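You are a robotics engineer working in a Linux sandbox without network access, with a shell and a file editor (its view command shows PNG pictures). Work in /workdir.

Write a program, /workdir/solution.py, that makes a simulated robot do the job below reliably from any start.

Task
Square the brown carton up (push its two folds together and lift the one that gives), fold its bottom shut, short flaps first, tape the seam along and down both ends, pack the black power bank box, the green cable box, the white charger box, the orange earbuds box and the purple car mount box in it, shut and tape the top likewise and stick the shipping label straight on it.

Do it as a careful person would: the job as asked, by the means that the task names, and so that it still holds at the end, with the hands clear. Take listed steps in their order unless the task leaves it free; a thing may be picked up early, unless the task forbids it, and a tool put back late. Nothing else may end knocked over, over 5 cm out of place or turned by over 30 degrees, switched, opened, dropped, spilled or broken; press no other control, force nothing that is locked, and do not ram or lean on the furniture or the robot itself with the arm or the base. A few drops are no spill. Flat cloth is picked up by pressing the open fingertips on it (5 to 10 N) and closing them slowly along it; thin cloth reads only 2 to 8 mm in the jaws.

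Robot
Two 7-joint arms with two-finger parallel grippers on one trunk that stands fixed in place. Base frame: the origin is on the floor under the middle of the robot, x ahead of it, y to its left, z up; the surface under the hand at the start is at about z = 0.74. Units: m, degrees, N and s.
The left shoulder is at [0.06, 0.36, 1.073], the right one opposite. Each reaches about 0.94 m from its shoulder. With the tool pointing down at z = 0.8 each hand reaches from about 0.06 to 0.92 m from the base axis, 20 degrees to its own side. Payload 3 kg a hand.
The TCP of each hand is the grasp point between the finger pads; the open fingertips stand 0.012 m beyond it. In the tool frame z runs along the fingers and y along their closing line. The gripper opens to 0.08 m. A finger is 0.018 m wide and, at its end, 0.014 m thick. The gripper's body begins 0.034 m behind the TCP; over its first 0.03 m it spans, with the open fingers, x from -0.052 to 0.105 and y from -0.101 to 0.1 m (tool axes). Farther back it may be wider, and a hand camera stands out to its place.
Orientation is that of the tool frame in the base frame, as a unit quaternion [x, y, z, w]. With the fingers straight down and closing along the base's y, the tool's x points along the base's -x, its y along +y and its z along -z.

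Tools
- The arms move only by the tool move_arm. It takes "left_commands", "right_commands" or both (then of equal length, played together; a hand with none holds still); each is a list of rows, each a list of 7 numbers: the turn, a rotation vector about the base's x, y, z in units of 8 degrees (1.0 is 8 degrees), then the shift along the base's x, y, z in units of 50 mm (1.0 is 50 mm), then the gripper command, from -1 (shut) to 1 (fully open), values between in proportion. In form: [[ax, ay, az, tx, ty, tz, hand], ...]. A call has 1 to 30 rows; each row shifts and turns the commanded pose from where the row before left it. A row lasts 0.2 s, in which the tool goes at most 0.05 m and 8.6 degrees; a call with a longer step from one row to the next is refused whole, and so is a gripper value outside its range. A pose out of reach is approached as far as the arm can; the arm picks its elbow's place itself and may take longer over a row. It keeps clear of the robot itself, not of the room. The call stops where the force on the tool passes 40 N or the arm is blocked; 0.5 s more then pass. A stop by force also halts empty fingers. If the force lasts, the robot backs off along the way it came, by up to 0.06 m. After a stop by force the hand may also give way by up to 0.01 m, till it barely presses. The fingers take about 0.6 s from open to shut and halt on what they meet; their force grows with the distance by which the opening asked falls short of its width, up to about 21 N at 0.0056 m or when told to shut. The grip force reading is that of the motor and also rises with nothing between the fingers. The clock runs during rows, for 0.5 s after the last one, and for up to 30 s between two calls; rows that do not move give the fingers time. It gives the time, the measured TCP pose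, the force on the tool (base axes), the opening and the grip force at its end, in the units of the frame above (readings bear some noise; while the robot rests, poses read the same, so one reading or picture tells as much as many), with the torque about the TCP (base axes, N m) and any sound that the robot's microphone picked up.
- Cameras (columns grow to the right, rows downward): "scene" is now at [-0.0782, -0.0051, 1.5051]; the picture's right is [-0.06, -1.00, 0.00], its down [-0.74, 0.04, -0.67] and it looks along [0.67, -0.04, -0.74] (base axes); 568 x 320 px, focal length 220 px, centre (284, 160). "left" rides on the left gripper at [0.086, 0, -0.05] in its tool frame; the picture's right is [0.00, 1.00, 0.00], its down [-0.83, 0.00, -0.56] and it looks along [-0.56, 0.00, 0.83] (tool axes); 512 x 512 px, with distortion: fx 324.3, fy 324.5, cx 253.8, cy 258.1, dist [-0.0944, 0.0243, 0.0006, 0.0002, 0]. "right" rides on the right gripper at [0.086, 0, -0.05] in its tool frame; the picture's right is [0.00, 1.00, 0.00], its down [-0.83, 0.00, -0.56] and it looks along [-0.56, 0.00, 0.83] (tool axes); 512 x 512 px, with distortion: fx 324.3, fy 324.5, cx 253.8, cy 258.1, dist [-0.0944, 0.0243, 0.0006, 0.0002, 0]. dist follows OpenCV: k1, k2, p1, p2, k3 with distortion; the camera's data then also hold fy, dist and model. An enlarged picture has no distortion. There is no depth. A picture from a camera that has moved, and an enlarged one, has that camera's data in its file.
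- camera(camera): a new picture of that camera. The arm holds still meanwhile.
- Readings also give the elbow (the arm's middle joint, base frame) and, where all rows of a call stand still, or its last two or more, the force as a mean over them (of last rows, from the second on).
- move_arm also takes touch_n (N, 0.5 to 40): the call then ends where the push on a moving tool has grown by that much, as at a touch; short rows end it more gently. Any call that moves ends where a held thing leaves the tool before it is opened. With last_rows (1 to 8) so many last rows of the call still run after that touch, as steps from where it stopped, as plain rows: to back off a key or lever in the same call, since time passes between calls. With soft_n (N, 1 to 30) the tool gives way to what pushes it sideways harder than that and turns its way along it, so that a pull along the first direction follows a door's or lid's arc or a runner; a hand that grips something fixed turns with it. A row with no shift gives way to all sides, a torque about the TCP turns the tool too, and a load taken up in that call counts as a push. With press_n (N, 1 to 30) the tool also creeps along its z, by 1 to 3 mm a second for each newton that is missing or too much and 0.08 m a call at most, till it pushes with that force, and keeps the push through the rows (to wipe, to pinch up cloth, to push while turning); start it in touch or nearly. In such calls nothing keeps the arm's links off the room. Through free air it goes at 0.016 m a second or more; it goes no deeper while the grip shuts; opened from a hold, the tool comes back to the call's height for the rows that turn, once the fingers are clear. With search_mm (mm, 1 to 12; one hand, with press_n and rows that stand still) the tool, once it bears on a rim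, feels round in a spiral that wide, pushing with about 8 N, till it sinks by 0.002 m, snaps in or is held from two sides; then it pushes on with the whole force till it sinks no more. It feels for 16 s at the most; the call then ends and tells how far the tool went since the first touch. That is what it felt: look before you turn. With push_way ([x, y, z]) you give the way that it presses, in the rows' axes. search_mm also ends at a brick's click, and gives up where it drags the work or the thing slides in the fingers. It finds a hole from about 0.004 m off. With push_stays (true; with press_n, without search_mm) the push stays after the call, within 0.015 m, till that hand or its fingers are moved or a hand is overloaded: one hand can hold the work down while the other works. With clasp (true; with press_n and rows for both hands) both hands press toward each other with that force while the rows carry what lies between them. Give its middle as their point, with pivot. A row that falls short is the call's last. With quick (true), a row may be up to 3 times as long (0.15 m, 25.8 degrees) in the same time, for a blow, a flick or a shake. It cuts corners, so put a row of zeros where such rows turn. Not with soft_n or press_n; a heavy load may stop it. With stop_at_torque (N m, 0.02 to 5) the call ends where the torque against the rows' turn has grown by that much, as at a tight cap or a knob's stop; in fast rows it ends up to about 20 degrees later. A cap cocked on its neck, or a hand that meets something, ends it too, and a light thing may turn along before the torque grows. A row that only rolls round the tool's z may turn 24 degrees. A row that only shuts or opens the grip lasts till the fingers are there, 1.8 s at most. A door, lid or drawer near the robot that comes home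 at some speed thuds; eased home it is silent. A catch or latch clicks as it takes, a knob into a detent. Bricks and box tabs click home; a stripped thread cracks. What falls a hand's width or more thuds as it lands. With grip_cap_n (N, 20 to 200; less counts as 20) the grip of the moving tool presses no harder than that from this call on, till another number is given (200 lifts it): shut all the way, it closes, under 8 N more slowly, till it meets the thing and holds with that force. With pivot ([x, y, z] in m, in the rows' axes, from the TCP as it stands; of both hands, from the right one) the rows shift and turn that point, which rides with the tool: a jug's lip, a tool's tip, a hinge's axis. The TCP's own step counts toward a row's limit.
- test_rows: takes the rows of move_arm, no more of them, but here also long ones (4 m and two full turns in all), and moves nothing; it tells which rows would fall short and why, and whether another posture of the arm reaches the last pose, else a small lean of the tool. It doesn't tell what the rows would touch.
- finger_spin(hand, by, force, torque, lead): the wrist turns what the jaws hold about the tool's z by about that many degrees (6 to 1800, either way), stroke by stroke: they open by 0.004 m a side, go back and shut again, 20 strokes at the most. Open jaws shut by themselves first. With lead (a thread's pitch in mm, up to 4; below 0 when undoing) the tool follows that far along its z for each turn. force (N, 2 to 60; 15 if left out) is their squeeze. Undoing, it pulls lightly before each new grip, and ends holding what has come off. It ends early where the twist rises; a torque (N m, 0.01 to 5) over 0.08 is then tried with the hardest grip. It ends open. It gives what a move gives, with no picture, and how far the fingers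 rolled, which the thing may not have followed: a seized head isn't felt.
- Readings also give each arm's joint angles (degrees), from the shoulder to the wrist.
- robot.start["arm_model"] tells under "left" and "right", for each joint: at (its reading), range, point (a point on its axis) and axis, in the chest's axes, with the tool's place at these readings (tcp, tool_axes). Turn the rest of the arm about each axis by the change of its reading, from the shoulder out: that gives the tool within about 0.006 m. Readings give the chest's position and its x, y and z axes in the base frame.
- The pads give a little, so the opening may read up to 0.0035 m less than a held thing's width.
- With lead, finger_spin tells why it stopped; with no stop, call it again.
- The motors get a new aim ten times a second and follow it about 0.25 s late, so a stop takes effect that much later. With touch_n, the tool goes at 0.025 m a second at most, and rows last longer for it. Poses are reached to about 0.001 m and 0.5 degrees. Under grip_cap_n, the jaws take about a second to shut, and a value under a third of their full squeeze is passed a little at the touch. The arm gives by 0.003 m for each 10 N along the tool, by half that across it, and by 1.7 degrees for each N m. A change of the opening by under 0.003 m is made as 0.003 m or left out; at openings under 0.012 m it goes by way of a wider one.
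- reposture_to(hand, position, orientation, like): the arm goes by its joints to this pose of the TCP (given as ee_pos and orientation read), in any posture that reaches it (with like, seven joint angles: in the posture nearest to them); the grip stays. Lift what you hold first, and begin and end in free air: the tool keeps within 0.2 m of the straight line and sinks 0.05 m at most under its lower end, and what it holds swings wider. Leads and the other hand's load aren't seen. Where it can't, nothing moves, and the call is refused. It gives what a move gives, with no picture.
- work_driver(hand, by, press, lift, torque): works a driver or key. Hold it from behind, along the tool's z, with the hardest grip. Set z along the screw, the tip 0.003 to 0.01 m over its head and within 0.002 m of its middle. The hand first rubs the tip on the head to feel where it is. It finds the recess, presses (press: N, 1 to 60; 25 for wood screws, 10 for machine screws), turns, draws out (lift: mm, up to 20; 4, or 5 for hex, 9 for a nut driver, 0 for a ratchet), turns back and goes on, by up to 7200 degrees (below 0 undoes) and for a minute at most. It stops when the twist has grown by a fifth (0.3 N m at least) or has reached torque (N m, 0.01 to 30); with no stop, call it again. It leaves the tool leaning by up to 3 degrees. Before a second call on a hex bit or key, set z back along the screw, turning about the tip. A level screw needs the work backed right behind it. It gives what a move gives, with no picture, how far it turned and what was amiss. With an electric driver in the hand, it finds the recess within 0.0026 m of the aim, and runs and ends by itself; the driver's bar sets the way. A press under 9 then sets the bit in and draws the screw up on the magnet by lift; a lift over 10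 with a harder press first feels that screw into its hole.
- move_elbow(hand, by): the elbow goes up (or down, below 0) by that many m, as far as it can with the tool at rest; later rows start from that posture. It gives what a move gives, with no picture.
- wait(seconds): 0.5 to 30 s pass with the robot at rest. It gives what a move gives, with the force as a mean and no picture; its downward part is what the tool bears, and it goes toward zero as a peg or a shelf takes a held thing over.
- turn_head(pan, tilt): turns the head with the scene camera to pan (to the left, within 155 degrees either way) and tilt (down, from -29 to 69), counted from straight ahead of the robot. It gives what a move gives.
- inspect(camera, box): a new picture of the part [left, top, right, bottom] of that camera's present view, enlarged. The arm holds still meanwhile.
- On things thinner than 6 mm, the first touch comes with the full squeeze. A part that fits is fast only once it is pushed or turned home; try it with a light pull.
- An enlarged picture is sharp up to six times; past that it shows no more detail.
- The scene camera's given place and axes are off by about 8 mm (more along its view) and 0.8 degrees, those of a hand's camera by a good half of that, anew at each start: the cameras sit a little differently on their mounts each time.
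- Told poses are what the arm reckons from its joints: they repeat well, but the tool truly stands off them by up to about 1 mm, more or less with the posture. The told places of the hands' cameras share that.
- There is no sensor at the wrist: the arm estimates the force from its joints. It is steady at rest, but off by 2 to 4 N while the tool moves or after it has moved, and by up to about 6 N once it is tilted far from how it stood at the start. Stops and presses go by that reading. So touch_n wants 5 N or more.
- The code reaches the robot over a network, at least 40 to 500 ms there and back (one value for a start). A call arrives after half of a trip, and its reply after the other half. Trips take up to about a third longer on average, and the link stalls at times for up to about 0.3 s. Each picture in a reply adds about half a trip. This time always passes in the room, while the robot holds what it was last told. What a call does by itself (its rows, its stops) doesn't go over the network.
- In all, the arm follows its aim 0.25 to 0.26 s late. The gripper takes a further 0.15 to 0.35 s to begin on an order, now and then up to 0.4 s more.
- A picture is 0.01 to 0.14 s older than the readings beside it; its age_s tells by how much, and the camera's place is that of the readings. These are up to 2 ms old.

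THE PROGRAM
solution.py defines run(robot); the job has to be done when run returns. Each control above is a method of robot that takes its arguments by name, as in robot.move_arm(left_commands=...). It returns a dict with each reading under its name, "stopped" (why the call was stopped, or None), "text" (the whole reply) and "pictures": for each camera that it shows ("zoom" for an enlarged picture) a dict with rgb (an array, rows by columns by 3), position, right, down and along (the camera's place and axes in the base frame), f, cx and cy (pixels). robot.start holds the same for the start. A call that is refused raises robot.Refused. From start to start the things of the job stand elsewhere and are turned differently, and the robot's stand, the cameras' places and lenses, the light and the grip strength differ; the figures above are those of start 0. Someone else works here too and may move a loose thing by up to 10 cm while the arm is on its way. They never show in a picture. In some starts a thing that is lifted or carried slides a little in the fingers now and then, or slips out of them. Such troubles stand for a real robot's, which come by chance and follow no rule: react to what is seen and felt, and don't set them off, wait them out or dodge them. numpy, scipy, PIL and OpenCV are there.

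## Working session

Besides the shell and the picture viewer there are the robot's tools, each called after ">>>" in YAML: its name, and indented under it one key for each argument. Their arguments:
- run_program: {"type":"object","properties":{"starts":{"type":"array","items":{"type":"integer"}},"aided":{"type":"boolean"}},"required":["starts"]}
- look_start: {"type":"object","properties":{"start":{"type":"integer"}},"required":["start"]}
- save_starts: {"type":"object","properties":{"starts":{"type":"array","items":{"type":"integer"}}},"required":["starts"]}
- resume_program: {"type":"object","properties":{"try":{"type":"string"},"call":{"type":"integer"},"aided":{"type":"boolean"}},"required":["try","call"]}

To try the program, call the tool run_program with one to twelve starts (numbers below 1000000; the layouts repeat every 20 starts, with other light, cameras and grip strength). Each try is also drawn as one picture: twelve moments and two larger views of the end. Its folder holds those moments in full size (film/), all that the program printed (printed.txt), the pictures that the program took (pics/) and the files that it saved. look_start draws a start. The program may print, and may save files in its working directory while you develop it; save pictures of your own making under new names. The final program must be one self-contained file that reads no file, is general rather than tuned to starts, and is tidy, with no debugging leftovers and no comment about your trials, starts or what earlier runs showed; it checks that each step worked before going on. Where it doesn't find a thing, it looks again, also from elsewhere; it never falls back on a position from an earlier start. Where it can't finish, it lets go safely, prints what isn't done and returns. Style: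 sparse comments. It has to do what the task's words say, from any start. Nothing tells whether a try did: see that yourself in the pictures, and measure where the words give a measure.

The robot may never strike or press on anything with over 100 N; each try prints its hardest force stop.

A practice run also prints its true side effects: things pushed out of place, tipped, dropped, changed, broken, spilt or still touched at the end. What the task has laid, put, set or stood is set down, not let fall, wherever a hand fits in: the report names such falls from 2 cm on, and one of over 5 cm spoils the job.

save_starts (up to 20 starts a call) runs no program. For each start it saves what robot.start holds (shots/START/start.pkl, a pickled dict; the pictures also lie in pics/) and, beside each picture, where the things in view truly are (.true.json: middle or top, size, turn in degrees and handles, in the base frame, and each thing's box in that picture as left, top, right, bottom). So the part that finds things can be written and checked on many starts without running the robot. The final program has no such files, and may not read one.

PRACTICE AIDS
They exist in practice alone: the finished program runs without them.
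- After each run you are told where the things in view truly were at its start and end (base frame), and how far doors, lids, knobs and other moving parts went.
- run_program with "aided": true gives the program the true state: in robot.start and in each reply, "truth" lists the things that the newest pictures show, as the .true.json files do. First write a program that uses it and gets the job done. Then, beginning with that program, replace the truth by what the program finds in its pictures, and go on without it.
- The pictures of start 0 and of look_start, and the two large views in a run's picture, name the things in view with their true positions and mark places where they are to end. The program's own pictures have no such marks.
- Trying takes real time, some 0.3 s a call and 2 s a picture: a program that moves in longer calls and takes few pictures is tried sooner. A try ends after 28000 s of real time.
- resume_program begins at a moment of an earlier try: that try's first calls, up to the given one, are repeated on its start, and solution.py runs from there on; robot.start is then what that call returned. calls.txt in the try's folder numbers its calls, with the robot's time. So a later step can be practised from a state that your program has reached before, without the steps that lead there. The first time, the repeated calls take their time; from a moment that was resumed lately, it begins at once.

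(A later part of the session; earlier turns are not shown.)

```bash
cd /workdir; cat dev/p2_vision.py
```

```text
from p1_core import *

TABLE = 0.74
END, SIDE, HINGE, TOP = 0.1138, 0.0787, 0.077, 0.0025
ROLLER = np.array([0.1415, -0.0505, 0])
BOXES = {'black power bank box': (0.056, 0.1, 0.028), 'green cable box': (0.042, 0.1, 0.024),
         'white charger box': (0.052, 0.07, 0.034), 'orange earbuds box': (0.052, 0.052, 0.03),
         'purple car mount box': (0.05, 0.062, 0.034)}
CAMERAS = (*HANDS, 'scene')
# log green, log red over green, log blue over green; and their spreads
COLOURS = {'black': ((4.2, 0.02, 0), (0.6, 0.1, 0.1)), 'green': ((4.9, -0.6, -0.36), (0.7, 0.3, 0.2)),
           'white': ((5.5, 0.02, -0.02), (0.25, 0.07, 0.07)), 'orange': ((4.9, 0.52, -0.95), (0.7, 0.18, 0.3)),
           'purple': ((4.6, 0.38, 0.3), (0.7, 0.2, 0.16)), 'red': ((4.4, 0.8, -0.06), (0.7, 0.25, 0.12)),
           'brown': ((4.9, 0.23, -0.3), (0.4, 0.08, 0.09)), 'blue': ((5.1, -0.08, 0.06), (0.4, 0.06, 0.06))}


class View:
    """A picture with its camera's place; fix is the shift and turn by which the camera sits off its mount."""

    def __init__(self, camera, picture, fix=np.zeros(6), screens=()):
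        self.camera, self.rgb, self.screens = camera, picture['rgb'], list(screens)
        self.size = np.array(self.rgb.shape[1::-1])
        self.f = np.array([picture['f'], picture.get('fy') or picture['f']])
        self.centre = np.array([picture['cx'], picture['cy']]) - 0.5
        self.dist = np.zeros(5) if picture.get('dist') is None else np.array(picture['dist'], float)
        self.told = pose(picture['position'], np.column_stack([picture[k] for k in ('right', 'down', 'along')]))
        self.log = cv2.GaussianBlur(np.log(self.rgb.astype(np.float32) + 12), (0, 0), 0.7)
        self.mend(fix)

    def mend(self, fix):
        self.pose = self.told @ pose(fix[:3], Rotation.from_rotvec(fix[3:]).as_matrix())
        self.origin = self.pose[:3, 3]

    def pixels(self, points):
        """Where points show; those far out of the picture get a place outside it."""
        x, y, z = np.moveaxis((points - self.origin) @ self.pose[:3, :3], -1, 0)
        x, y = np.clip([x, y] / np.maximum(z, 1e-4), -1.7, 1.7)
        (k1, k2, p1, p2, _), r = self.dist, x * x + y * y
        s = 1 + r * (k1 + r * k2)
        return np.stack([x * s + 2 * p1 * x * y + p2 * (r + 2 * x * x), y * s + 2 * p2 * x * y + p1 * (r + 2 * y * y)], -1) * self.f + self.centre

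    def rays(self, pixels):
        xy = cv2.undistortPoints(((pixels - self.centre) / self.f)[:, None], np.eye(3), self.dist)[:, 0]
        return unit(np.c_[xy, np.ones(len(xy))])

    def shows(self, pixels, margin=2):
        return ((pixels > margin) & (pixels < self.size - 1 - margin)).all(-1)

    def sample(self, pixels):
        """Log colours at pixels (rows, columns, 2); not a number outside the picture."""
        return cv2.remap(self.log, pixels.astype(np.float32), None, cv2.INTER_LINEAR, borderValue=(np.nan,) * 3)


def calibrate(views):
    """How each camera sits off its mount: rays to features that two views share have to meet."""
    def features(view):
        found, looks = sift.detectAndCompute(cv2.cvtColor(view.rgb, cv2.COLOR_RGB2GRAY), None)
        if len(found) < 8:
            return np.zeros((2, 3)), np.zeros((2, 128))
        return view.rays(np.array([k.pt for k in found])), np.sqrt(looks / looks.sum(1, keepdims=True))

    def meet(a, ra, b, rb):
        n, d = np.cross(ra, rb), b - a
        s = np.sum(n * n, 1) + 1e-12
        ta, tb = (np.sum(np.cross(d, r) * n, 1) / s for r in (rb, ra))
        return np.sum(d * n, 1) / np.sqrt(s) / (np.hypot(ta, tb) + 1e-9), ta, tb

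    def placed(poses, index, rays):
        return poses[index, :3, 3], np.einsum('nij,nj->ni', poses[index, :3, :3], rays)

    def misses(x):
        for view in views:
            view.mend(x.reshape(3, 6)[CAMERAS.index(view.camera)])
        poses = np.array([view.pose for view in views])
        return meet(*placed(poses, first, ra), *placed(poses, second, rb))[0]

    sift, pairs = cv2.SIFT_create(1200, contrastThreshold=0.015, enable_precise_upscale=True), []
    seen = [features(view) for view in views]
    for i, j in combinations(range(len(views)), 2):
        A, B, alike = views[i].told, views[j].told, seen[i][1] @ seen[j][1].T
        best, top = alike.argmax(1), np.partition(alike, -2)[:, -2:]
        ok = (alike.argmax(0)[best] == np.arange(len(best))) & (1 - top[:, 1] < 0.7 * (1 - top[:, 0]))
        ra, rb = seen[i][0][ok], seen[j][0][best[ok]]
        miss, ta, tb = meet(A[:3, 3], ra @ A[:3, :3].T, B[:3, 3], rb @ B[:3, :3].T)
        ok = (abs(miss) < 0.03) & (np.minimum(ta, tb) > 0.17) & (ta < 2)
        if apart(A, B)[0] > 0.04 and ok.sum() >= 6:
            pairs += [(i, j, a, b, min(1, 5 / np.sqrt(ok.sum()))) for a, b in zip(ra[ok], rb[ok])]
    if len(pairs) < 200:
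        raise Stuck('the cameras share too little to be calibrated')
    first, second, ra, rb, weight = map(np.array, zip(*pairs))
    x, spread = np.zeros(18), np.repeat([0.003, 0.005, 0.003, 0.005, 0.006, 0.009], 3)
    for scale in (0.01, 0.004, 0.002, 0.0015):
        def costs(x):
            e = misses(x) / scale
            return np.r_[weight * np.sign(e) * np.sqrt(np.log1p(e * e)), x / spread]
        x = least_squares(costs, x, x_scale=spread, max_nfev=8).x
    misses(x)
    return dict(zip(CAMERAS, x.reshape(3, 6)))


# ---- models: lists of prisms, each a pose and a shape (corners counterclockwise, half the height)

def prism(T, corners, z, x=0, y=0):
    return T @ pose([x, y, sum(z) / 2]), (corners, (z[1] - z[0]) / 2)


def block(T, x, y, z):
    a, b = (x[1] - x[0]) / 2, (y[1] - y[0]) / 2
    return prism(T, ((a, b), (-a, b), (-a, -b), (a, -b)), z, sum(x) / 2, sum(y) / 2)


def disc(T, x, y, radius, z):
    angles = np.linspace(0, 360, 16 if radius > 0.02 else 8, endpoint=False)
    return prism(T, tuple(zip(radius * cosd(angles), radius * sind(angles))), z, x, y)


@lru_cache(maxsize=500)
def outline(shape):
    """A prism's edges in short pieces, and the normals and offsets of its faces."""
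    corners, h = np.array(shape[0]), shape[1]
    after = np.roll(corners, -1, 0)
    lines = [((*p, z), (*q, z)) for p, q in zip(corners, after) for z in {h, -h}]
    lines += [((*p, -h), (*p, h)) for p in corners if len(corners) == 4]
    pieces = []
    for p, q in np.array(lines):
        if norm(q - p) > 0.007:
            marks = np.linspace(p, q, int(norm(q - p) / 0.025) + 2)
            pieces += zip(marks, marks[1:])
    normals = np.cross(unit(np.c_[after - corners, np.zeros(len(corners))]), Z)
    return np.array(pieces), np.vstack([normals, Z, -Z]), np.r_[np.sum(normals[:, :2] * corners, 1), h, h]


def pieces_of(solids):
    return np.concatenate([at(T, outline(shape)[0]) for T, shape in solids])


def hidden(origin, points, solids):
    covered, reach = np.zeros(len(points), bool), norm(points - origin, axis=1)
    for T, shape in solids:
        _, normals, offsets = outline(shape)
        normals = normals @ T[:3, :3].T
        rate = unit(origin - points) @ normals.T
        t = (offsets - (points - T[:3, 3]) @ normals.T) / np.where(rate == 0, 1e-9, rate)
        enter, leave = np.where(rate < 0, t, 0).max(1), np.where(rate < 0, np.inf, t).min(1)
        covered |= np.minimum(leave, reach) - np.maximum(enter, 0) > 0.001
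    return covered


def clearance(points, solids):
    return min((at(inv(T), points) @ outline(shape)[1].T - outline(shape)[2]).max(-1).min() for T, shape in solids)


def panel(T, length, inset, upper, lower):
    """A wall of the carton with its flaps; T is at its upper rim, with x outward."""
    thick, wide = (-0.0018, 0.0018), (0.0025 - length / 2, length / 2 - 0.0025)
    return [block(T, thick, (-length / 2, length / 2), (inset - 0.101, -inset)),
            block(T @ pose(-inset * Z, turn(Y, -upper)), thick, wide, (0, 0.0755)),
            block(T @ pose((inset - 0.101) * Z, turn(Y, lower)), thick, wide, (-0.0755, 0))]


def carton_model(K, shear, flaps, lower):
    """The flaps are the left, right, near and far one; lower is the fold of those underneath."""
    across = 0.0767 * np.array([-sind(shear), cosd(shear), 0])
    walls = ((across, 90, 0.2215, 0), (-across, -90, 0.2215, 0),
             (-0.1115 * X, 180 + shear, 0.151, 0.004), (0.1115 * X, shear, 0.151, 0.004))
    return [solid for (p, yaw, length, inset), flap in zip(walls, flaps)
            for solid in panel(K @ flat(*p, yaw), length, inset, flap, lower)]


def blank_model(C, opened=0):
    """The flat carton; once it has been worked on, it stays open by some degrees."""
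    rise = 0.0745 * np.array([0, -cosd(opened), sind(opened)])
    walls = ((0, 0.0018, 0), (-0.1115, 0.0042, 1), (0, 0.0108, 2), (0.1105, 0.008, 1))
    return [solid for y, z, k in walls for solid in panel(C @ pose([0.0505, y, z] + k * rise, turn(X, -opened * (k == 1)) @ turn(Y, 90)),
                                                          *((0.149, 0.004) if k == 1 else (0.2215, 0)), 0, 0)]


def gun_model(G):
    return [block(G, (-0.1525, -0.0235), (-0.027, -0.006), (-0.015, 0.015)), disc(G, 0.036, 0.0095, 0.0535, (-0.023, 0.025)),
            disc(G, 0.036, 0.0095, 0.037, (0.025, 0.0255)), disc(G, *ROLLER[:2], 0.012, (-0.025, 0.026))]


def fallen_gun_model(G):
    """The gun with the side plate that it usually lies on."""
    return gun_model(G) + [prism(G, ((-0.037, -0.032), (0.147, -0.052), (0.072, 0.0245), (-0.037, 0.0245)), (-0.0275, -0.0255))]


def slab(T, size):
    """A block whose top has its middle at T."""
    return block(T, (-size[1] / 2, size[1] / 2), (-size[0] / 2, size[0] / 2), (-size[2], 0))


def box_model(B, size):
    """A box, and the patterned band at the near end of its top."""
    return [slab(B, size), slab(B @ pose(-0.43 * size[1] * X), (size[0], 0.14 * size[1], 0))]


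def label_model(L, bend):
    """The outline of a label that hangs from its near end."""
    def across(T):
        return block(T, (0, 1e-5), (-0.038, 0.038), (0, 0))

    T = L @ pose(-0.057 * X)
    lines = [across(T)]
    for share in (0, 0.2, 0.41, 0.2, 0.13, 0.06):
        T = T @ pose(R=turn(Y, bend * share))
        lines += [block(T, (0, 0.019), (y, y + 1e-5), (0, 0)) for y in (-0.038, 0.038)]
        T = T @ pose(0.019 * X)
    return lines + [across(T)]


def hand_model(T, gap):
    fingers = [block(T @ pose(s * gap / 2 * Y, turn(Z, 90 - 90 * s)), (-0.011, 0.011), (0, wide), z)
               for s in SIDES for wide, z in ((0.017, (-0.012, 0.013)), (0.028, (-0.04, -0.012)))]
    return fingers + [block(T, (-0.033, 0.028), (-0.103, 0.103), (-0.11, -0.034)), disc(T, 0, 0, 0.055, (-0.3, -0.11))]


def arm_model(arm, joints, T, gap):
    points = arm.chain(joints)[1]
    return hand_model(T, gap) + [disc(pose(p, aim(q - p, [0.3, 0.5, 0.8])), 0, 0, 0.075, (-0.05, round(norm(q - p), 2) + 0.05))
                                 for p, q in ((points[1], points[3]), (points[3], points[5]))]


def moved(T, p):
    return T @ flat(p[0], p[1], 0, p[2])


# ---- fitting

def edges_near(views, model, p, spans, reach):
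    """For each piece of edge in sight: the picture's contrast across it, and the pixels it shifts with each parameter."""
    solids = model(p)
    ends = pieces_of(solids)
    middles = np.array([ends.mean(1)] + [pieces_of(model(p + 0.01 * step)).mean(1) for step in np.diag(spans)])
    found = []
    for view in views:
        pixels = view.pixels(ends)
        along = pixels[:, 1] - pixels[:, 0]
        ok = view.shows(pixels).all(1) & (norm(along, axis=1) > 3.5)
        ok[ok] = ~hidden(view.origin, middles[0, ok], solids + view.screens)
        if ok.any():
            normals, shifts = unit(along[ok]) @ [[0, 1], [-1, 0]], view.pixels(middles[:, ok])
            spots = view.pixels(np.linspace(*ends[ok].swapaxes(0, 1), 8, axis=1)[:, 1:-1])
            found.append((view, spots, normals, 100 * np.einsum('kni,ni->nk', shifts[1:] - shifts[0], normals)))
    if not found:
        return np.zeros((0, 3)), np.zeros((0, len(p)))
    slopes = np.concatenate([f[3] for f in found])
    radius = int(min(70, 5 + reach * np.percentile(norm(slopes, axis=1), 90)))
    steps, contrast = np.arange(-radius - 1, radius + 2), []
    for view, spots, normals, _ in found:
        line = spots[:, :, None] + normals[:, None, None] * steps[:, None]
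        colours = view.sample(line.reshape(len(line), -1, 2)).reshape(*line.shape[:3], 3).mean(1)
        contrast.append(np.nan_to_num(norm(colours[:, 2:] - colours[:, :-2], axis=-1)))
    return np.concatenate(contrast), slopes


def fit(views, model, guess, spans, reaches=(1, 0.35, 0, 0)):
    """Moves a model's edges onto those in the views, within spans of the guess. Gives also the share that met one."""
    guess, spans = np.array(guess, float), np.array(spans, float)
    u, n, share = np.zeros(len(guess)), len(guess), 0
    for reach in reaches:
        contrast, slopes = edges_near(views, model, guess + u * spans, spans, reach)
        if len(slopes) < 4:
            return guess, 0
        rows, t = np.arange(len(slopes)), np.arange(contrast.shape[1]) - contrast.shape[1] // 2
        before, after = np.roll(contrast, 1, 1), np.roll(contrast, -1, 1)
        peaks = contrast ** 2 / (contrast ** 2 + 0.1 ** 2) * ((contrast >= before) & (contrast > after))
        peaks[:, [0, -1]] = 0
        step = np.zeros(n)
        if reach:
            # try a grid of poses, then each joint of the model by itself
            ramp = t / (2.5 + 0.3 * reach * norm(slopes, axis=1))[:, None]
            near = np.maximum(np.maximum.accumulate(peaks + ramp, 1) - ramp, np.maximum.accumulate((peaks - ramp)[:, ::-1], 1)[:, ::-1] + ramp)
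            grid = np.array(list(product(np.linspace(-1, 1, 9), repeat=min(n, 3)))) @ np.eye(n)[:3]
            for moves in [grid] + [np.outer(np.linspace(-1, 1, 17), axis) for axis in np.eye(n)[3:]] + [0.25 * grid]:
                tries = step + reach * moves
                index = np.clip(np.rint(tries @ slopes.T).astype(int) - t[0], 0, len(t) - 1)
                step = tries[np.argmax(np.maximum(near[rows, index], 0).sum(1) - 0.5 * np.sum((u + tries) ** 2, 1))]
        else:
            exact = t + 0.5 * (after - before) / np.maximum(2 * contrast - before - after, 1e-6)
            for width in (3, 2, 1.5):
                pull = peaks * np.exp(-0.5 * ((exact - (slopes @ step)[:, None]) / width) ** 2)
                weight, goal = pull.max(1), exact[rows, pull.argmax(1)]
                step = np.linalg.solve(slopes.T * weight @ slopes + 4 * np.eye(n), slopes.T @ (weight * goal) - 4 * u)
            share = weight.mean()
        u += step
    return guess + u * spans, share


def search(views, model, guess, spans, rings=1, merit=lambda solids: 0):
    """The best fit from a grid of guesses over the first two parameters, and its score."""
    def scored(start, *reaches):
        p, share = fit(views, model, start, spans, *reaches)
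        return p, share + merit(model(p))

    grid = np.array(list(product(range(-rings, rings + 1), repeat=2))) @ np.diag(spans)[:2] * 1.25
    return scored(max((scored(guess + offset) for offset in grid), key=lambda f: f[1])[0], (0.35, 0, 0))
< truncated lines 298-392 >
....05, 0.05, 51)[:, None] * Y
    return view.sample(view.pixels(at(K, points))).mean(0)


def tape_edges(row):
    """The contrast of two edges a tape's width apart."""
    step = np.nan_to_num(norm(row[4:] + row[3:-1] - row[1:-3] - row[:-4], axis=1)) / 2
    return max(np.minimum(step[:-k], step[k:]).max() for k in (23, 24, 25))


class Thing:
    """Something on the table: a coloured rectangle at some height gives guesses, its model the exact place."""
    SPANS = (0.012, 0.008, 4)

    def __init__(self, name, colour, size, z, least, model=None, offsets=(pose(),), yaws=range(-42, 43, 3)):
        self.name, self.colour, self.size, self.z, self.least = name, colour, size, z, least
        self.model, self.offsets, self.yaws = model or (lambda T: [slab(T, size)]), offsets, yaws
        self.place = self.home = None

    def near(self, views, T, rings=1, **options):
        p, score = search(views, lambda p: self.model(moved(T, p)), np.zeros(3), self.SPANS, rings, **options)
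        return moved(T, p), score

    def within(self, views, xs, ys, rings=0):
        guesses = Plan(views, self.z, xs, ys).find(self.size, self.yaws, self.colour)
        return max((self.near(views, T @ offset, rings) for T in guesses for offset in self.offsets), key=lambda f: f[1])

    def take(self, place, score):
        if score < self.least:
            raise Stuck(f'the {self.name} is not in sight')
        self.place = place
        return place

    def register(self, views, xs, ys):
        self.home = self.take(*self.within(views, xs, ys))
        return self.home


class Box(Thing):
    def __init__(self, name, size, mat, banded=True):
        super().__init__(name, name.split()[0], size, mat.z + size[2], 0.85, partial(box_model, size=size) if banded else None,
                         (pose(), flat(0, 0, 0, 180))[:1 + banded], range(-90, 90, 6))
        self.mat = mat

    def tipped(self):
        w, l, h = self.size
        return [Box(self.name, size, self.mat, False) for size in {(h, l, w), (h, w, l)}]

    def on_mat(self, T):
        return (abs(at(inv(self.mat.place), T[:3, 3])[:2]) < np.divide(self.mat.size[1::-1], 2)).all()

    def near(self, views, T, rings=1):
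        T = flat(*T[:2, 3], (self.mat.z if self.on_mat(T) else TABLE) + self.size[2], yaw_of(T))
        return super().near(views, T, rings, merit=lambda solids: standing_out(views, solids[0]))

    def within(self, views, xs, ys, rings=1):
        return super().within(views, xs, ys, rings)


class Blank(Thing):
    def __init__(self):
        super().__init__('flat carton', 'brown', (0.37, 0.253), TABLE + 0.009, 0.37, blank_model, [pose([0, 0.075, -0.009])])

    def near(self, views, T, rings=1):
        fits = [search(views, lambda p: blank_model(moved(T, p), opened), np.zeros(3), self.SPANS, rings) for opened in (0, 3, 5.5, 8)]
        p, score = max(fits, key=lambda f: f[1])
        return moved(T, p), score


class Gun(Thing):
    # roll, pitch and height of the handle: lying properly, upside down, on its roller, and rocked back or forth on its roll
    RESTS = ((0, 0, 0.029), (180, 0, 0.026), (90, 7, 0.018), (-90, 21, 0.033), (-90, -50, 0.165), (-90, -25, 0.13), (-90, 0, 0.08))

    def __init__(self):
        super().__init__('tape gun', 'red', (0.025, 0.13), TABLE, 0.55, gun_model, yaws=range(-90, 90, 5))

    @staticmethod
    def roll(T):
        return 90 * round(np.arctan2(T[2, 1], T[2, 2]) / np.radians(90))

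    def near(self, views, T, rings=1):
        def placed(p):
            return pose(T[:3, 3] + p[[0, 1, 3]], turn(Z, p[2]) @ turn(X, p[4]) @ turn(Y, p[5]) @ T[:3, :3])

        def merit(solids):
            handle, hub = at(solids[0][0], np.outer(np.linspace(-0.055, 0.045, 12), X)), solids[1][0][None, :3, 3]
            unseen = all(hidden(view.origin, hub, view.screens)[0] or not view.shows(view.pixels(hub))[0] for view in views)
            return 0.3 * min(0, colour_share(views, handle, 'red') - 0.5) - 0.15 * unseen

        if T[2, 2] > 0.999:
            return super().near(views, T, rings, merit=merit)
        p, score = search(views, lambda p: fallen_gun_model(placed(p)), np.zeros(6), (0.018, 0.018, 7, 0.004, 4, 8), rings, merit)
        return placed(p), score - 0.08

    def within(self, views, xs, ys, rings=0):
        best = None, -1
        for roll, pitch, height in self.RESTS:
            if best[1] < 0.7:
                guesses = Plan(views, TABLE + height + 0.016, xs, ys).find((0.025, 0.13 * cosd(pitch)), self.yaws, self.colour)
                rest = pose(-0.016 * Z, turn(Y, -pitch) @ turn(X, roll)) @ pose([0.088, 0.0165, 0])
                best = max(best, *(self.near(views, T @ flat(0, 0, 0, yaw) @ rest, rings) for T in guesses for yaw in (0, 180)), key=lambda f: f[1])
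        return best


class Eyes(Rig):
    """Knows where things are. K is the carton's frame: at the middle of its upper rim, x along the seam."""
    # x, y, z, yaw and pitch of the left hand; the right one mirrors them
    LOOKOUTS = ((0.38, 0.45, 1.15, 0, 0), (0.58, 0.33, 1.07, 170, 15), (0.55, 0.3, 1.05, 90, 25),
                (0.5, 0.3, 1.05, 45, -15), (0.52, 0.3, 1.05, 0, 25), (0.38, 0.2, 1.15, 0, 0))

    def __init__(self, robot):
        super().__init__(robot)
        self.head, self.fix = View('scene', robot.start['pictures']['scene']), dict.fromkeys(CAMERAS, np.zeros(6))
        self.mat = Thing('mat', 'blue', (0.23, 0.33, 0.008), TABLE + 0.008, 0.5)
        self.blank, self.gun = Blank(), Gun()
        self.label = Thing('label', 'white', (0.076, 0.114, 0), TABLE + 0.0755, 0.6)
        self.boxes = [Box(name, size, self.mat) for name, size in BOXES.items()]

    def look(self, *hands, centre=None, half=0.17):
        """Views from those hands, and from the head round a centre."""
        pictures = [(h, self.call('camera', camera=h)['pictures'][h]) for h in hands]
        if centre is not None:
            reach = half * self.head.f / norm(centre - self.head.origin) * self.head.size / self.head.size[1]
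            middle = np.clip(self.head.pixels(np.array(centre)), 20, self.head.size - 20)
            box = np.clip([middle - reach, middle + reach], 0, self.head.size).astype(int).ravel().tolist()
            pictures.append(('scene', self.call('inspect', camera='scene', box=box)['pictures']['zoom']))
        arms = [s for h in HANDS for s in arm_model(self.arms[h], self.joints(h), self.tcp(h), self.gap(h))]
        return [View(camera, picture, self.fix[camera], arms) for camera, picture in pictures]

    def tour(self, hands, lookouts, up=0):
        views = []
        for x, y, z, yaw, pitch in lookouts:
            self.go(**{h: pose([x, s * y, z + up], turn(Z, -s * yaw) @ turn(Y, pitch) @ DOWN) for h, s in zip(HANDS, SIDES) if h in hands})
            views += self.look(*hands)
        return views

    def survey(self):
        views = []
        for up in (0, 0.06):
            views += self.tour(HANDS, self.LOOKOUTS[:1], up)
            for centre in ([0.6, 0.25, 0.76], [0.6, -0.25, 0.76], [0.85, 0.05, 0.85]):
                views += self.look(centre=centre, half=0.2 + up)
            views += self.tour(HANDS, self.LOOKOUTS[1:], up)
            try:
                return self.take_stock(views)
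            except Stuck:
                if up:
                    raise

    def take_stock(self, views):
        self.fix = calibrate(views)
        M = self.mat.register(views, (0.2, 1), (0, 0.75))
        x, y = M[:2, 3]
        self.edge = Plan(views, TABLE, (max(x - 0.33, 0.25), x - 0.14), (-0.45, 0.5)).front() - 0.002
        xs = self.edge - 0.08, self.edge + 0.45
        self.bound = at(M, [self.edge + 0.12 - x, -self.mat.size[0] / 2, 0])[1]
        self.lane = np.clip(0, self.bound - 0.27, self.bound - 0.21)
        self.blank.register(views, xs, (y - 0.7, y - 0.03))
        self.gun.register(views, xs, (-0.75, y - 0.3))
        self.label.register(views, xs, (-0.8, self.gun.home[1, 3] + 0.05))
        for box in self.boxes:
            box.register(views, (x - 0.22, x + 0.22), (y - 0.17, y + 0.17))

    def see(self, thing, *hands, half=None):
        """Looks for a thing where it was; if it is not plainly there, round about."""
        x, y, z = thing.place[:3, 3]
        views = self.look(*hands, centre=half and [x, y, z], half=half)
        found = thing.near(views, thing.place)
        if found[1] < 1.2 * thing.least or not close(found[0], thing.place, 0.01, 6):
            views += self.look(centre=[x, y, z], half=0.25)
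            reach = 0.13 + max(thing.size)
            found = max(thing.near(views, found[0]), thing.within(views, (x - reach, x + reach), (y - reach, y + reach)), key=lambda f: f[1])
        return thing.take(*found)

    def scan(self, h, centre):
        """Views from several places over a hand's side of the table, and the ranges of x and y that they cover."""
        self.one(h, raised(self.cmd[h], 1.0))
        views = self.tour([h], self.LOOKOUTS[:1]) + self.look(centre=centre, half=0.3) + self.tour([h], self.LOOKOUTS[2:5], 0.03)
        return views, (self.edge - 0.08, self.edge + 0.5), (-0.3, 0.75) if h == 'left' else (-0.8, 0.3)

    def find(self, thing, h):
        with suppress(Stuck):
            return self.see(thing, h, half=0.17)
        return thing.take(*thing.within(*self.scan(h, thing.place[:3, 3])))

    def is_still_there(self, thing, h):
        T, views = thing.place, self.look(h, centre=thing.place[:3, 3])
        p, share = fit(views, lambda p: thing.model(moved(T, p)), np.zeros(3), (0.008, 0.006, 4))
        return share > 0.48 and close(moved(T, p), T, 0.007, 6)

    def see_tube(self, T):
        """The opened carton lies on a short wall and leans; T is its middle once it is pushed upright."""
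        def model(p):
            R = turn(X, p[3]) @ np.column_stack([Z, Y, -X])
            return carton_model(moved(T, p) @ pose([-0.0505, -0.007 - 0.1115 * sind(p[3]), 0.1115 * (cosd(p[3]) - 1)], R), p[3], [0] * 4, 0)

        views = self.look(*HANDS, centre=T[:3, 3])
        for rings in (1, 4):
            p, share = search(views, model, np.array([0, 0, 0, -18]), (0.015, 0.015, 4, 10), rings)
            if share > 0.48:
                return moved(T, p)
        raise Stuck('the carton has not opened to a tube')

    def see_carton(self, *expected, hands=HANDS):
        """Finds the carton; its flaps may stand anywhere between as they were and as expected."""
        def model(p):
            return carton_model(moved(K, p), p[3], p[4:], 0 if K[2, 3] > TABLE + 0.14 else 90)

        K, spans, expected = self.K, (0.02, 0.02, 6, 3, 12, 12, 12, 12), np.r_[expected, self.flaps[len(expected):]]
        others = [(4 + k, angle) for k, (a, b) in enumerate(zip(self.flaps, expected))
                  for angle in np.linspace(a, b, int(abs(a - b) / 22) + 1, endpoint=False)]
        views, fits = self.look(*hands, centre=K[:3, 3]), []
        for rings in (1, 4):
            p, share = search(views, model, np.r_[0, 0, 0, 0, expected], spans, rings)
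            for k, angle in others:
                if abs(angle - p[k]) > 12:
                    other, better = fit(views, model, np.where(np.arange(8) == k, angle, p), np.r_[np.divide(spans[:4], 8), spans[4:]], (1, 0))
                    if better > share + 0.02:
                        p, share = other, better
            fits.append((p, share))
            if rings > 1 or share > 0.53 and norm(p[:2]) < 0.025:
                break
            views += self.look(centre=K[:3, 3], half=0.25)
        p, share = max(fits, key=lambda f: f[1] - 0.05 * (norm(f[0][:2]) > 0.025))
        if share < 0.43:
            raise Stuck('the carton is not in sight')
        self.K, self.flaps = moved(K, p), list(p[4:])
        return views

    def in_hand(self, droop=None):
        """The TCP in the gun's frame."""
        return pose(self.held, turn(Y, -(self.droop if droop is None else droop)) @ DOWN)

    def see_held_gun(self):
        def model(p):
            return gun_model(T @ inv(pose([p[1], p[4] - 0.0165, p[2]], turn(Z, -p[3]) @ turn(Y, -p[0]) @ DOWN)))

        T, (u, _, w) = self.tcp('right'), self.held
        views = self.look('right', centre=(T @ inv(self.in_hand()))[:3, 3], half=0.22)
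        fits = [fit(views, model, [droop, u + du, w, 0, 0], (8, 0.008, 0.005, 0.7, 0.002))
                for droop in (self.droop, -15, 0, 12, 24) for du in (0, -0.01)]
        p, share = max(fits, key=lambda f: f[1])
        if share < 0.45 or not self.holds('right', 0.022):
            raise Stuck('the tape gun does not sit in the hand')
        self.held, self.droop = np.array([p[1], -0.0165, p[2]]), p[0]

    def sees_inside(self, box):
        """Whether the carton's mouth shows enough of a box's colour."""
        views = self.see_carton(hands=['left'])
        x, y = np.meshgrid(np.arange(-0.1, 0.1, 0.0025), np.arange(-0.06, 0.07, 0.0025))
        points = at(self.K, np.dstack([x, y, np.full_like(x, -0.05)]))
        areas = [np.sum(likeness(view.sample(view.pixels(points)), box.colour) > 0.3) * 0.0025 ** 2 for view in views]
        return max(areas) > 0.18 * box.size[0] * box.size[1]

    def see_tape(self):
        """Whether the flaps stay shut, and whether tape shows at each of some spots along the seam and down the ends."""
        self.flaps[:2] = 50, 50
        views = self.see_carton(90, 90)
        along = [(x, 0.003) for x in np.linspace(-0.1, 0.1, 9)]
        rows = [across_seam(views[2], self.K, *spot) for spot in along]
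        if any(row[20:31].mean() < min(row[:6].mean(), row[-6:].mean()) - 0.45 for row in rows):
            self.flaps[:2] = np.minimum(self.flaps[:2], 55)
            return False, [False]
        self.flaps = [90] * 4
        self.go(self.K @ pose([0.095, 0.12, 0.08], aim(-Z, X + 0.7 * Y)), over=self.K[2, 3] + 0.16)
        views += self.look('left')
        self.park('left')
        return True, [max(tape_edges(across_seam(view, self.K, *spot)) for view in views) > 0.075
                      for spot in along + list(product((-END, END), (-0.015, -0.033)))]

    def see_held_label(self, S):
        """How the label hangs off the place S that it is meant for."""
        def model(p):
            return label_model(S @ flat(p[0], p[1], p[4], p[2]) @ pose(R=turn(X, p[5])), p[3])

        views = self.look('left', centre=S[:3, 3], half=0.12)
        p, share = max((search(views, model, np.array([0, 0, yaw, 21, 0.044, -16.5]), (0.005, 0.005, 5, 4, 0.002, 2))
                        for yaw in (0, -10, 10)), key=lambda f: f[1])
        if share < 0.55:
            raise Stuck('the label is not in the hand')
        return flat(p[0], p[1], 0, p[2]) if share > 0.78 else pose()

    def see_stuck_label(self, S):
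        T, share = self.label.near(self.look('left', centre=S[:3, 3], half=0.12), S)
        if share < 0.55 or not close(T, S, 0.02, 8):
            raise Stuck('the label does not lie straight on the carton')
```

```bash
cd /workdir; sed -n 296,396p dev/p2_vision.py
```

```text
    grid = np.array(list(product(range(-rings, rings + 1), repeat=2))) @ np.diag(spans)[:2] * 1.25
    return scored(max((scored(guess + offset) for offset in grid), key=lambda f: f[1])[0], (0.35, 0, 0))


def standing_out(views, solid):
    """How well a block's outline parts one even ground from other colours inside it."""
    (T, (base, height)), scores = solid, []
    for view in views:
        rims = []
        for margin in (0.005, -0.004):
            corners = view.pixels(at(T, np.array(list(product(SIDES, repeat=3))) * [*np.add(base[0], margin), height]))
            hull = cv2.convexHull(corners.astype(np.float32))[:, 0]
            spots = np.concatenate([np.linspace(p, q, int(norm(q - p) / 3) + 1) for p, q in zip(hull, np.roll(hull, 1, 0))])
            rims.append(tones(view.sample(spots[None])[0]))
        if not np.isnan(rims[0]).any() and not hidden(view.origin, T[None, :3, 3], view.screens)[0]:
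            outer, inner = (np.exp(-0.5 * np.sum(((rim - np.median(rims[0], 0)) / [0.35, 0.06, 0.06]) ** 2, 1)) for rim in rims)
            scores.append(outer.mean() - inner.mean())
    return np.mean(scores) if scores else 0


class Plan:
    """A part of the table as seen from above, for things of one height: the median of all views."""
    CELL = 0.0025

    def __init__(self, views, z, xs, ys):
        self.z, self.corner, layers = z, np.array([xs[0], ys[0]]), []
        coarse = [int(np.ptp(r) / self.CELL / 4) + 1 for r in (xs, ys)]
        grid = np.dstack(np.meshgrid(*[np.arange(n) * 4 + 1.5 for n in coarse])) * self.CELL + self.corner
        points = np.dstack([grid, np.full(grid.shape[:2], z)])
        for view in views:
            pixels = view.pixels(points).astype(np.float32)
            pixels[hidden(view.origin, points.reshape(-1, 3), view.screens).reshape(grid.shape[:2])] = np.nan
            layers.append(view.sample(np.nan_to_num(cv2.resize(pixels, None, fx=4, fy=4), nan=-9)))
        layers = np.sort(layers, 0)
        count = np.sum(~np.isnan(layers), 0)[None]
        self.log = sum(np.take_along_axis(layers, k // 2, 0)[0] for k in (count - 1, count)) / 2

    @staticmethod
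    def edges(image, axis, along):
        """How plain an edge is that lies across that axis, over a stretch of along."""
        rise = np.nan_to_num(np.roll(image, 1, axis) - np.roll(image, -1, axis))[..., :3]
        rise = cv2.transform(cv2.blur(rise, np.minimum(along, 9)) ** 2, np.ones((1, 3)))
        return cv2.blur(cv2.dilate(rise / (rise + 0.1 ** 2), None), along)

    def front(self):
        """The x of the plainest edge that runs from side to side."""
        rise = norm(np.nan_to_num(self.log[:, 4:] - self.log[:, :-4]), axis=-1)
        return self.corner[0] + self.CELL * (2 + np.argmax(np.percentile(rise, 35, axis=0)))

    def find(self, size, yaws, colour, keep=3):
        """The likeliest poses of a rectangle, by its edges and its colour."""
        (w, l), whole, found = np.rint(np.array(size[:2]) / self.CELL).astype(int), np.array(self.log.shape[1::-1]), []
        image = np.dstack([self.log, np.nan_to_num(likeness(self.log, colour))])
        for yaw in yaws:
            R = turn(Z, yaw)[:2, :2]
            box = np.ceil(abs(R.T) @ whole).astype(int)
            M = np.c_[R, whole / 2 - R @ box / 2]
            turned = cv2.warpAffine(image, M, box, flags=cv2.INTER_LINEAR | cv2.WARP_INVERSE_MAP, borderValue=(np.nan,) * 3 + (0,))
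            inside, around = (cv2.boxFilter(turned[..., 3], -1, (l + k, w + k), normalize=False) for k in (0, 8))
            score = 4 * (inside / (l * w) - (around - inside) / (8 * (l + w + 8)))
            for axis, along, half in ((1, (1, w), l // 2), (0, (l, 1), w // 2)):
                side = self.edges(turned, axis, along)
                score += np.roll(side, half, axis) + np.roll(side, -half, axis)
            for _ in range(keep):
                _, best, _, spot = cv2.minMaxLoc(score)
                found.append((best, flat(*(M @ [*spot, 1] * self.CELL + self.corner), self.z, yaw)))
                cv2.circle(score, spot, 6, 0, -1)
        kept = []
        for _, T in sorted(found, key=lambda f: -f[0]):
            if len(kept) < keep and not any(close(T, other, 0.015, 20) for other in kept):
                kept.append(T)
        return kept


def tones(log):
    r, g, b = np.moveaxis(log, -1, 0)
    return np.stack([g, r - g, b - g], -1)


def likeness(log, colour):
    """How near log colours are to a colour, from 0 to 1."""
    middle, spread = np.array(COLOURS[colour], np.float32)
    return np.exp(-0.5 * np.sum(((tones(log) - middle) / spread) ** 2, -1))


def colour_share(views, points, colour):
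    """The share of points that show a colour, in the view that shows the most."""
    return max(np.mean((likeness(view.sample(view.pixels(points[None]))[0], colour) > 0.2) & ~hidden(view.origin, points, view.screens))
               for view in views)


def across_seam(view, K, x, z):
    """The colours on a line that crosses the seam's at x, z."""
    middle = np.array([x, 0, z])
    if hidden(view.origin, at(K, [middle]), view.screens + [slab(K, (2 * SIDE, 2 * END - 0.004, 0.1))])[0]:
        return np.zeros((51, 3))
    points = middle + np.linspace(-0.005, 0.005, 7)[:, None, None] * (X if z > 0 else Z) + np.linspace(-0.05, 0.05, 51)[:, None] * Y
    return view.sample(view.pixels(at(K, points))).mean(0)


def tape_edges(row):
```

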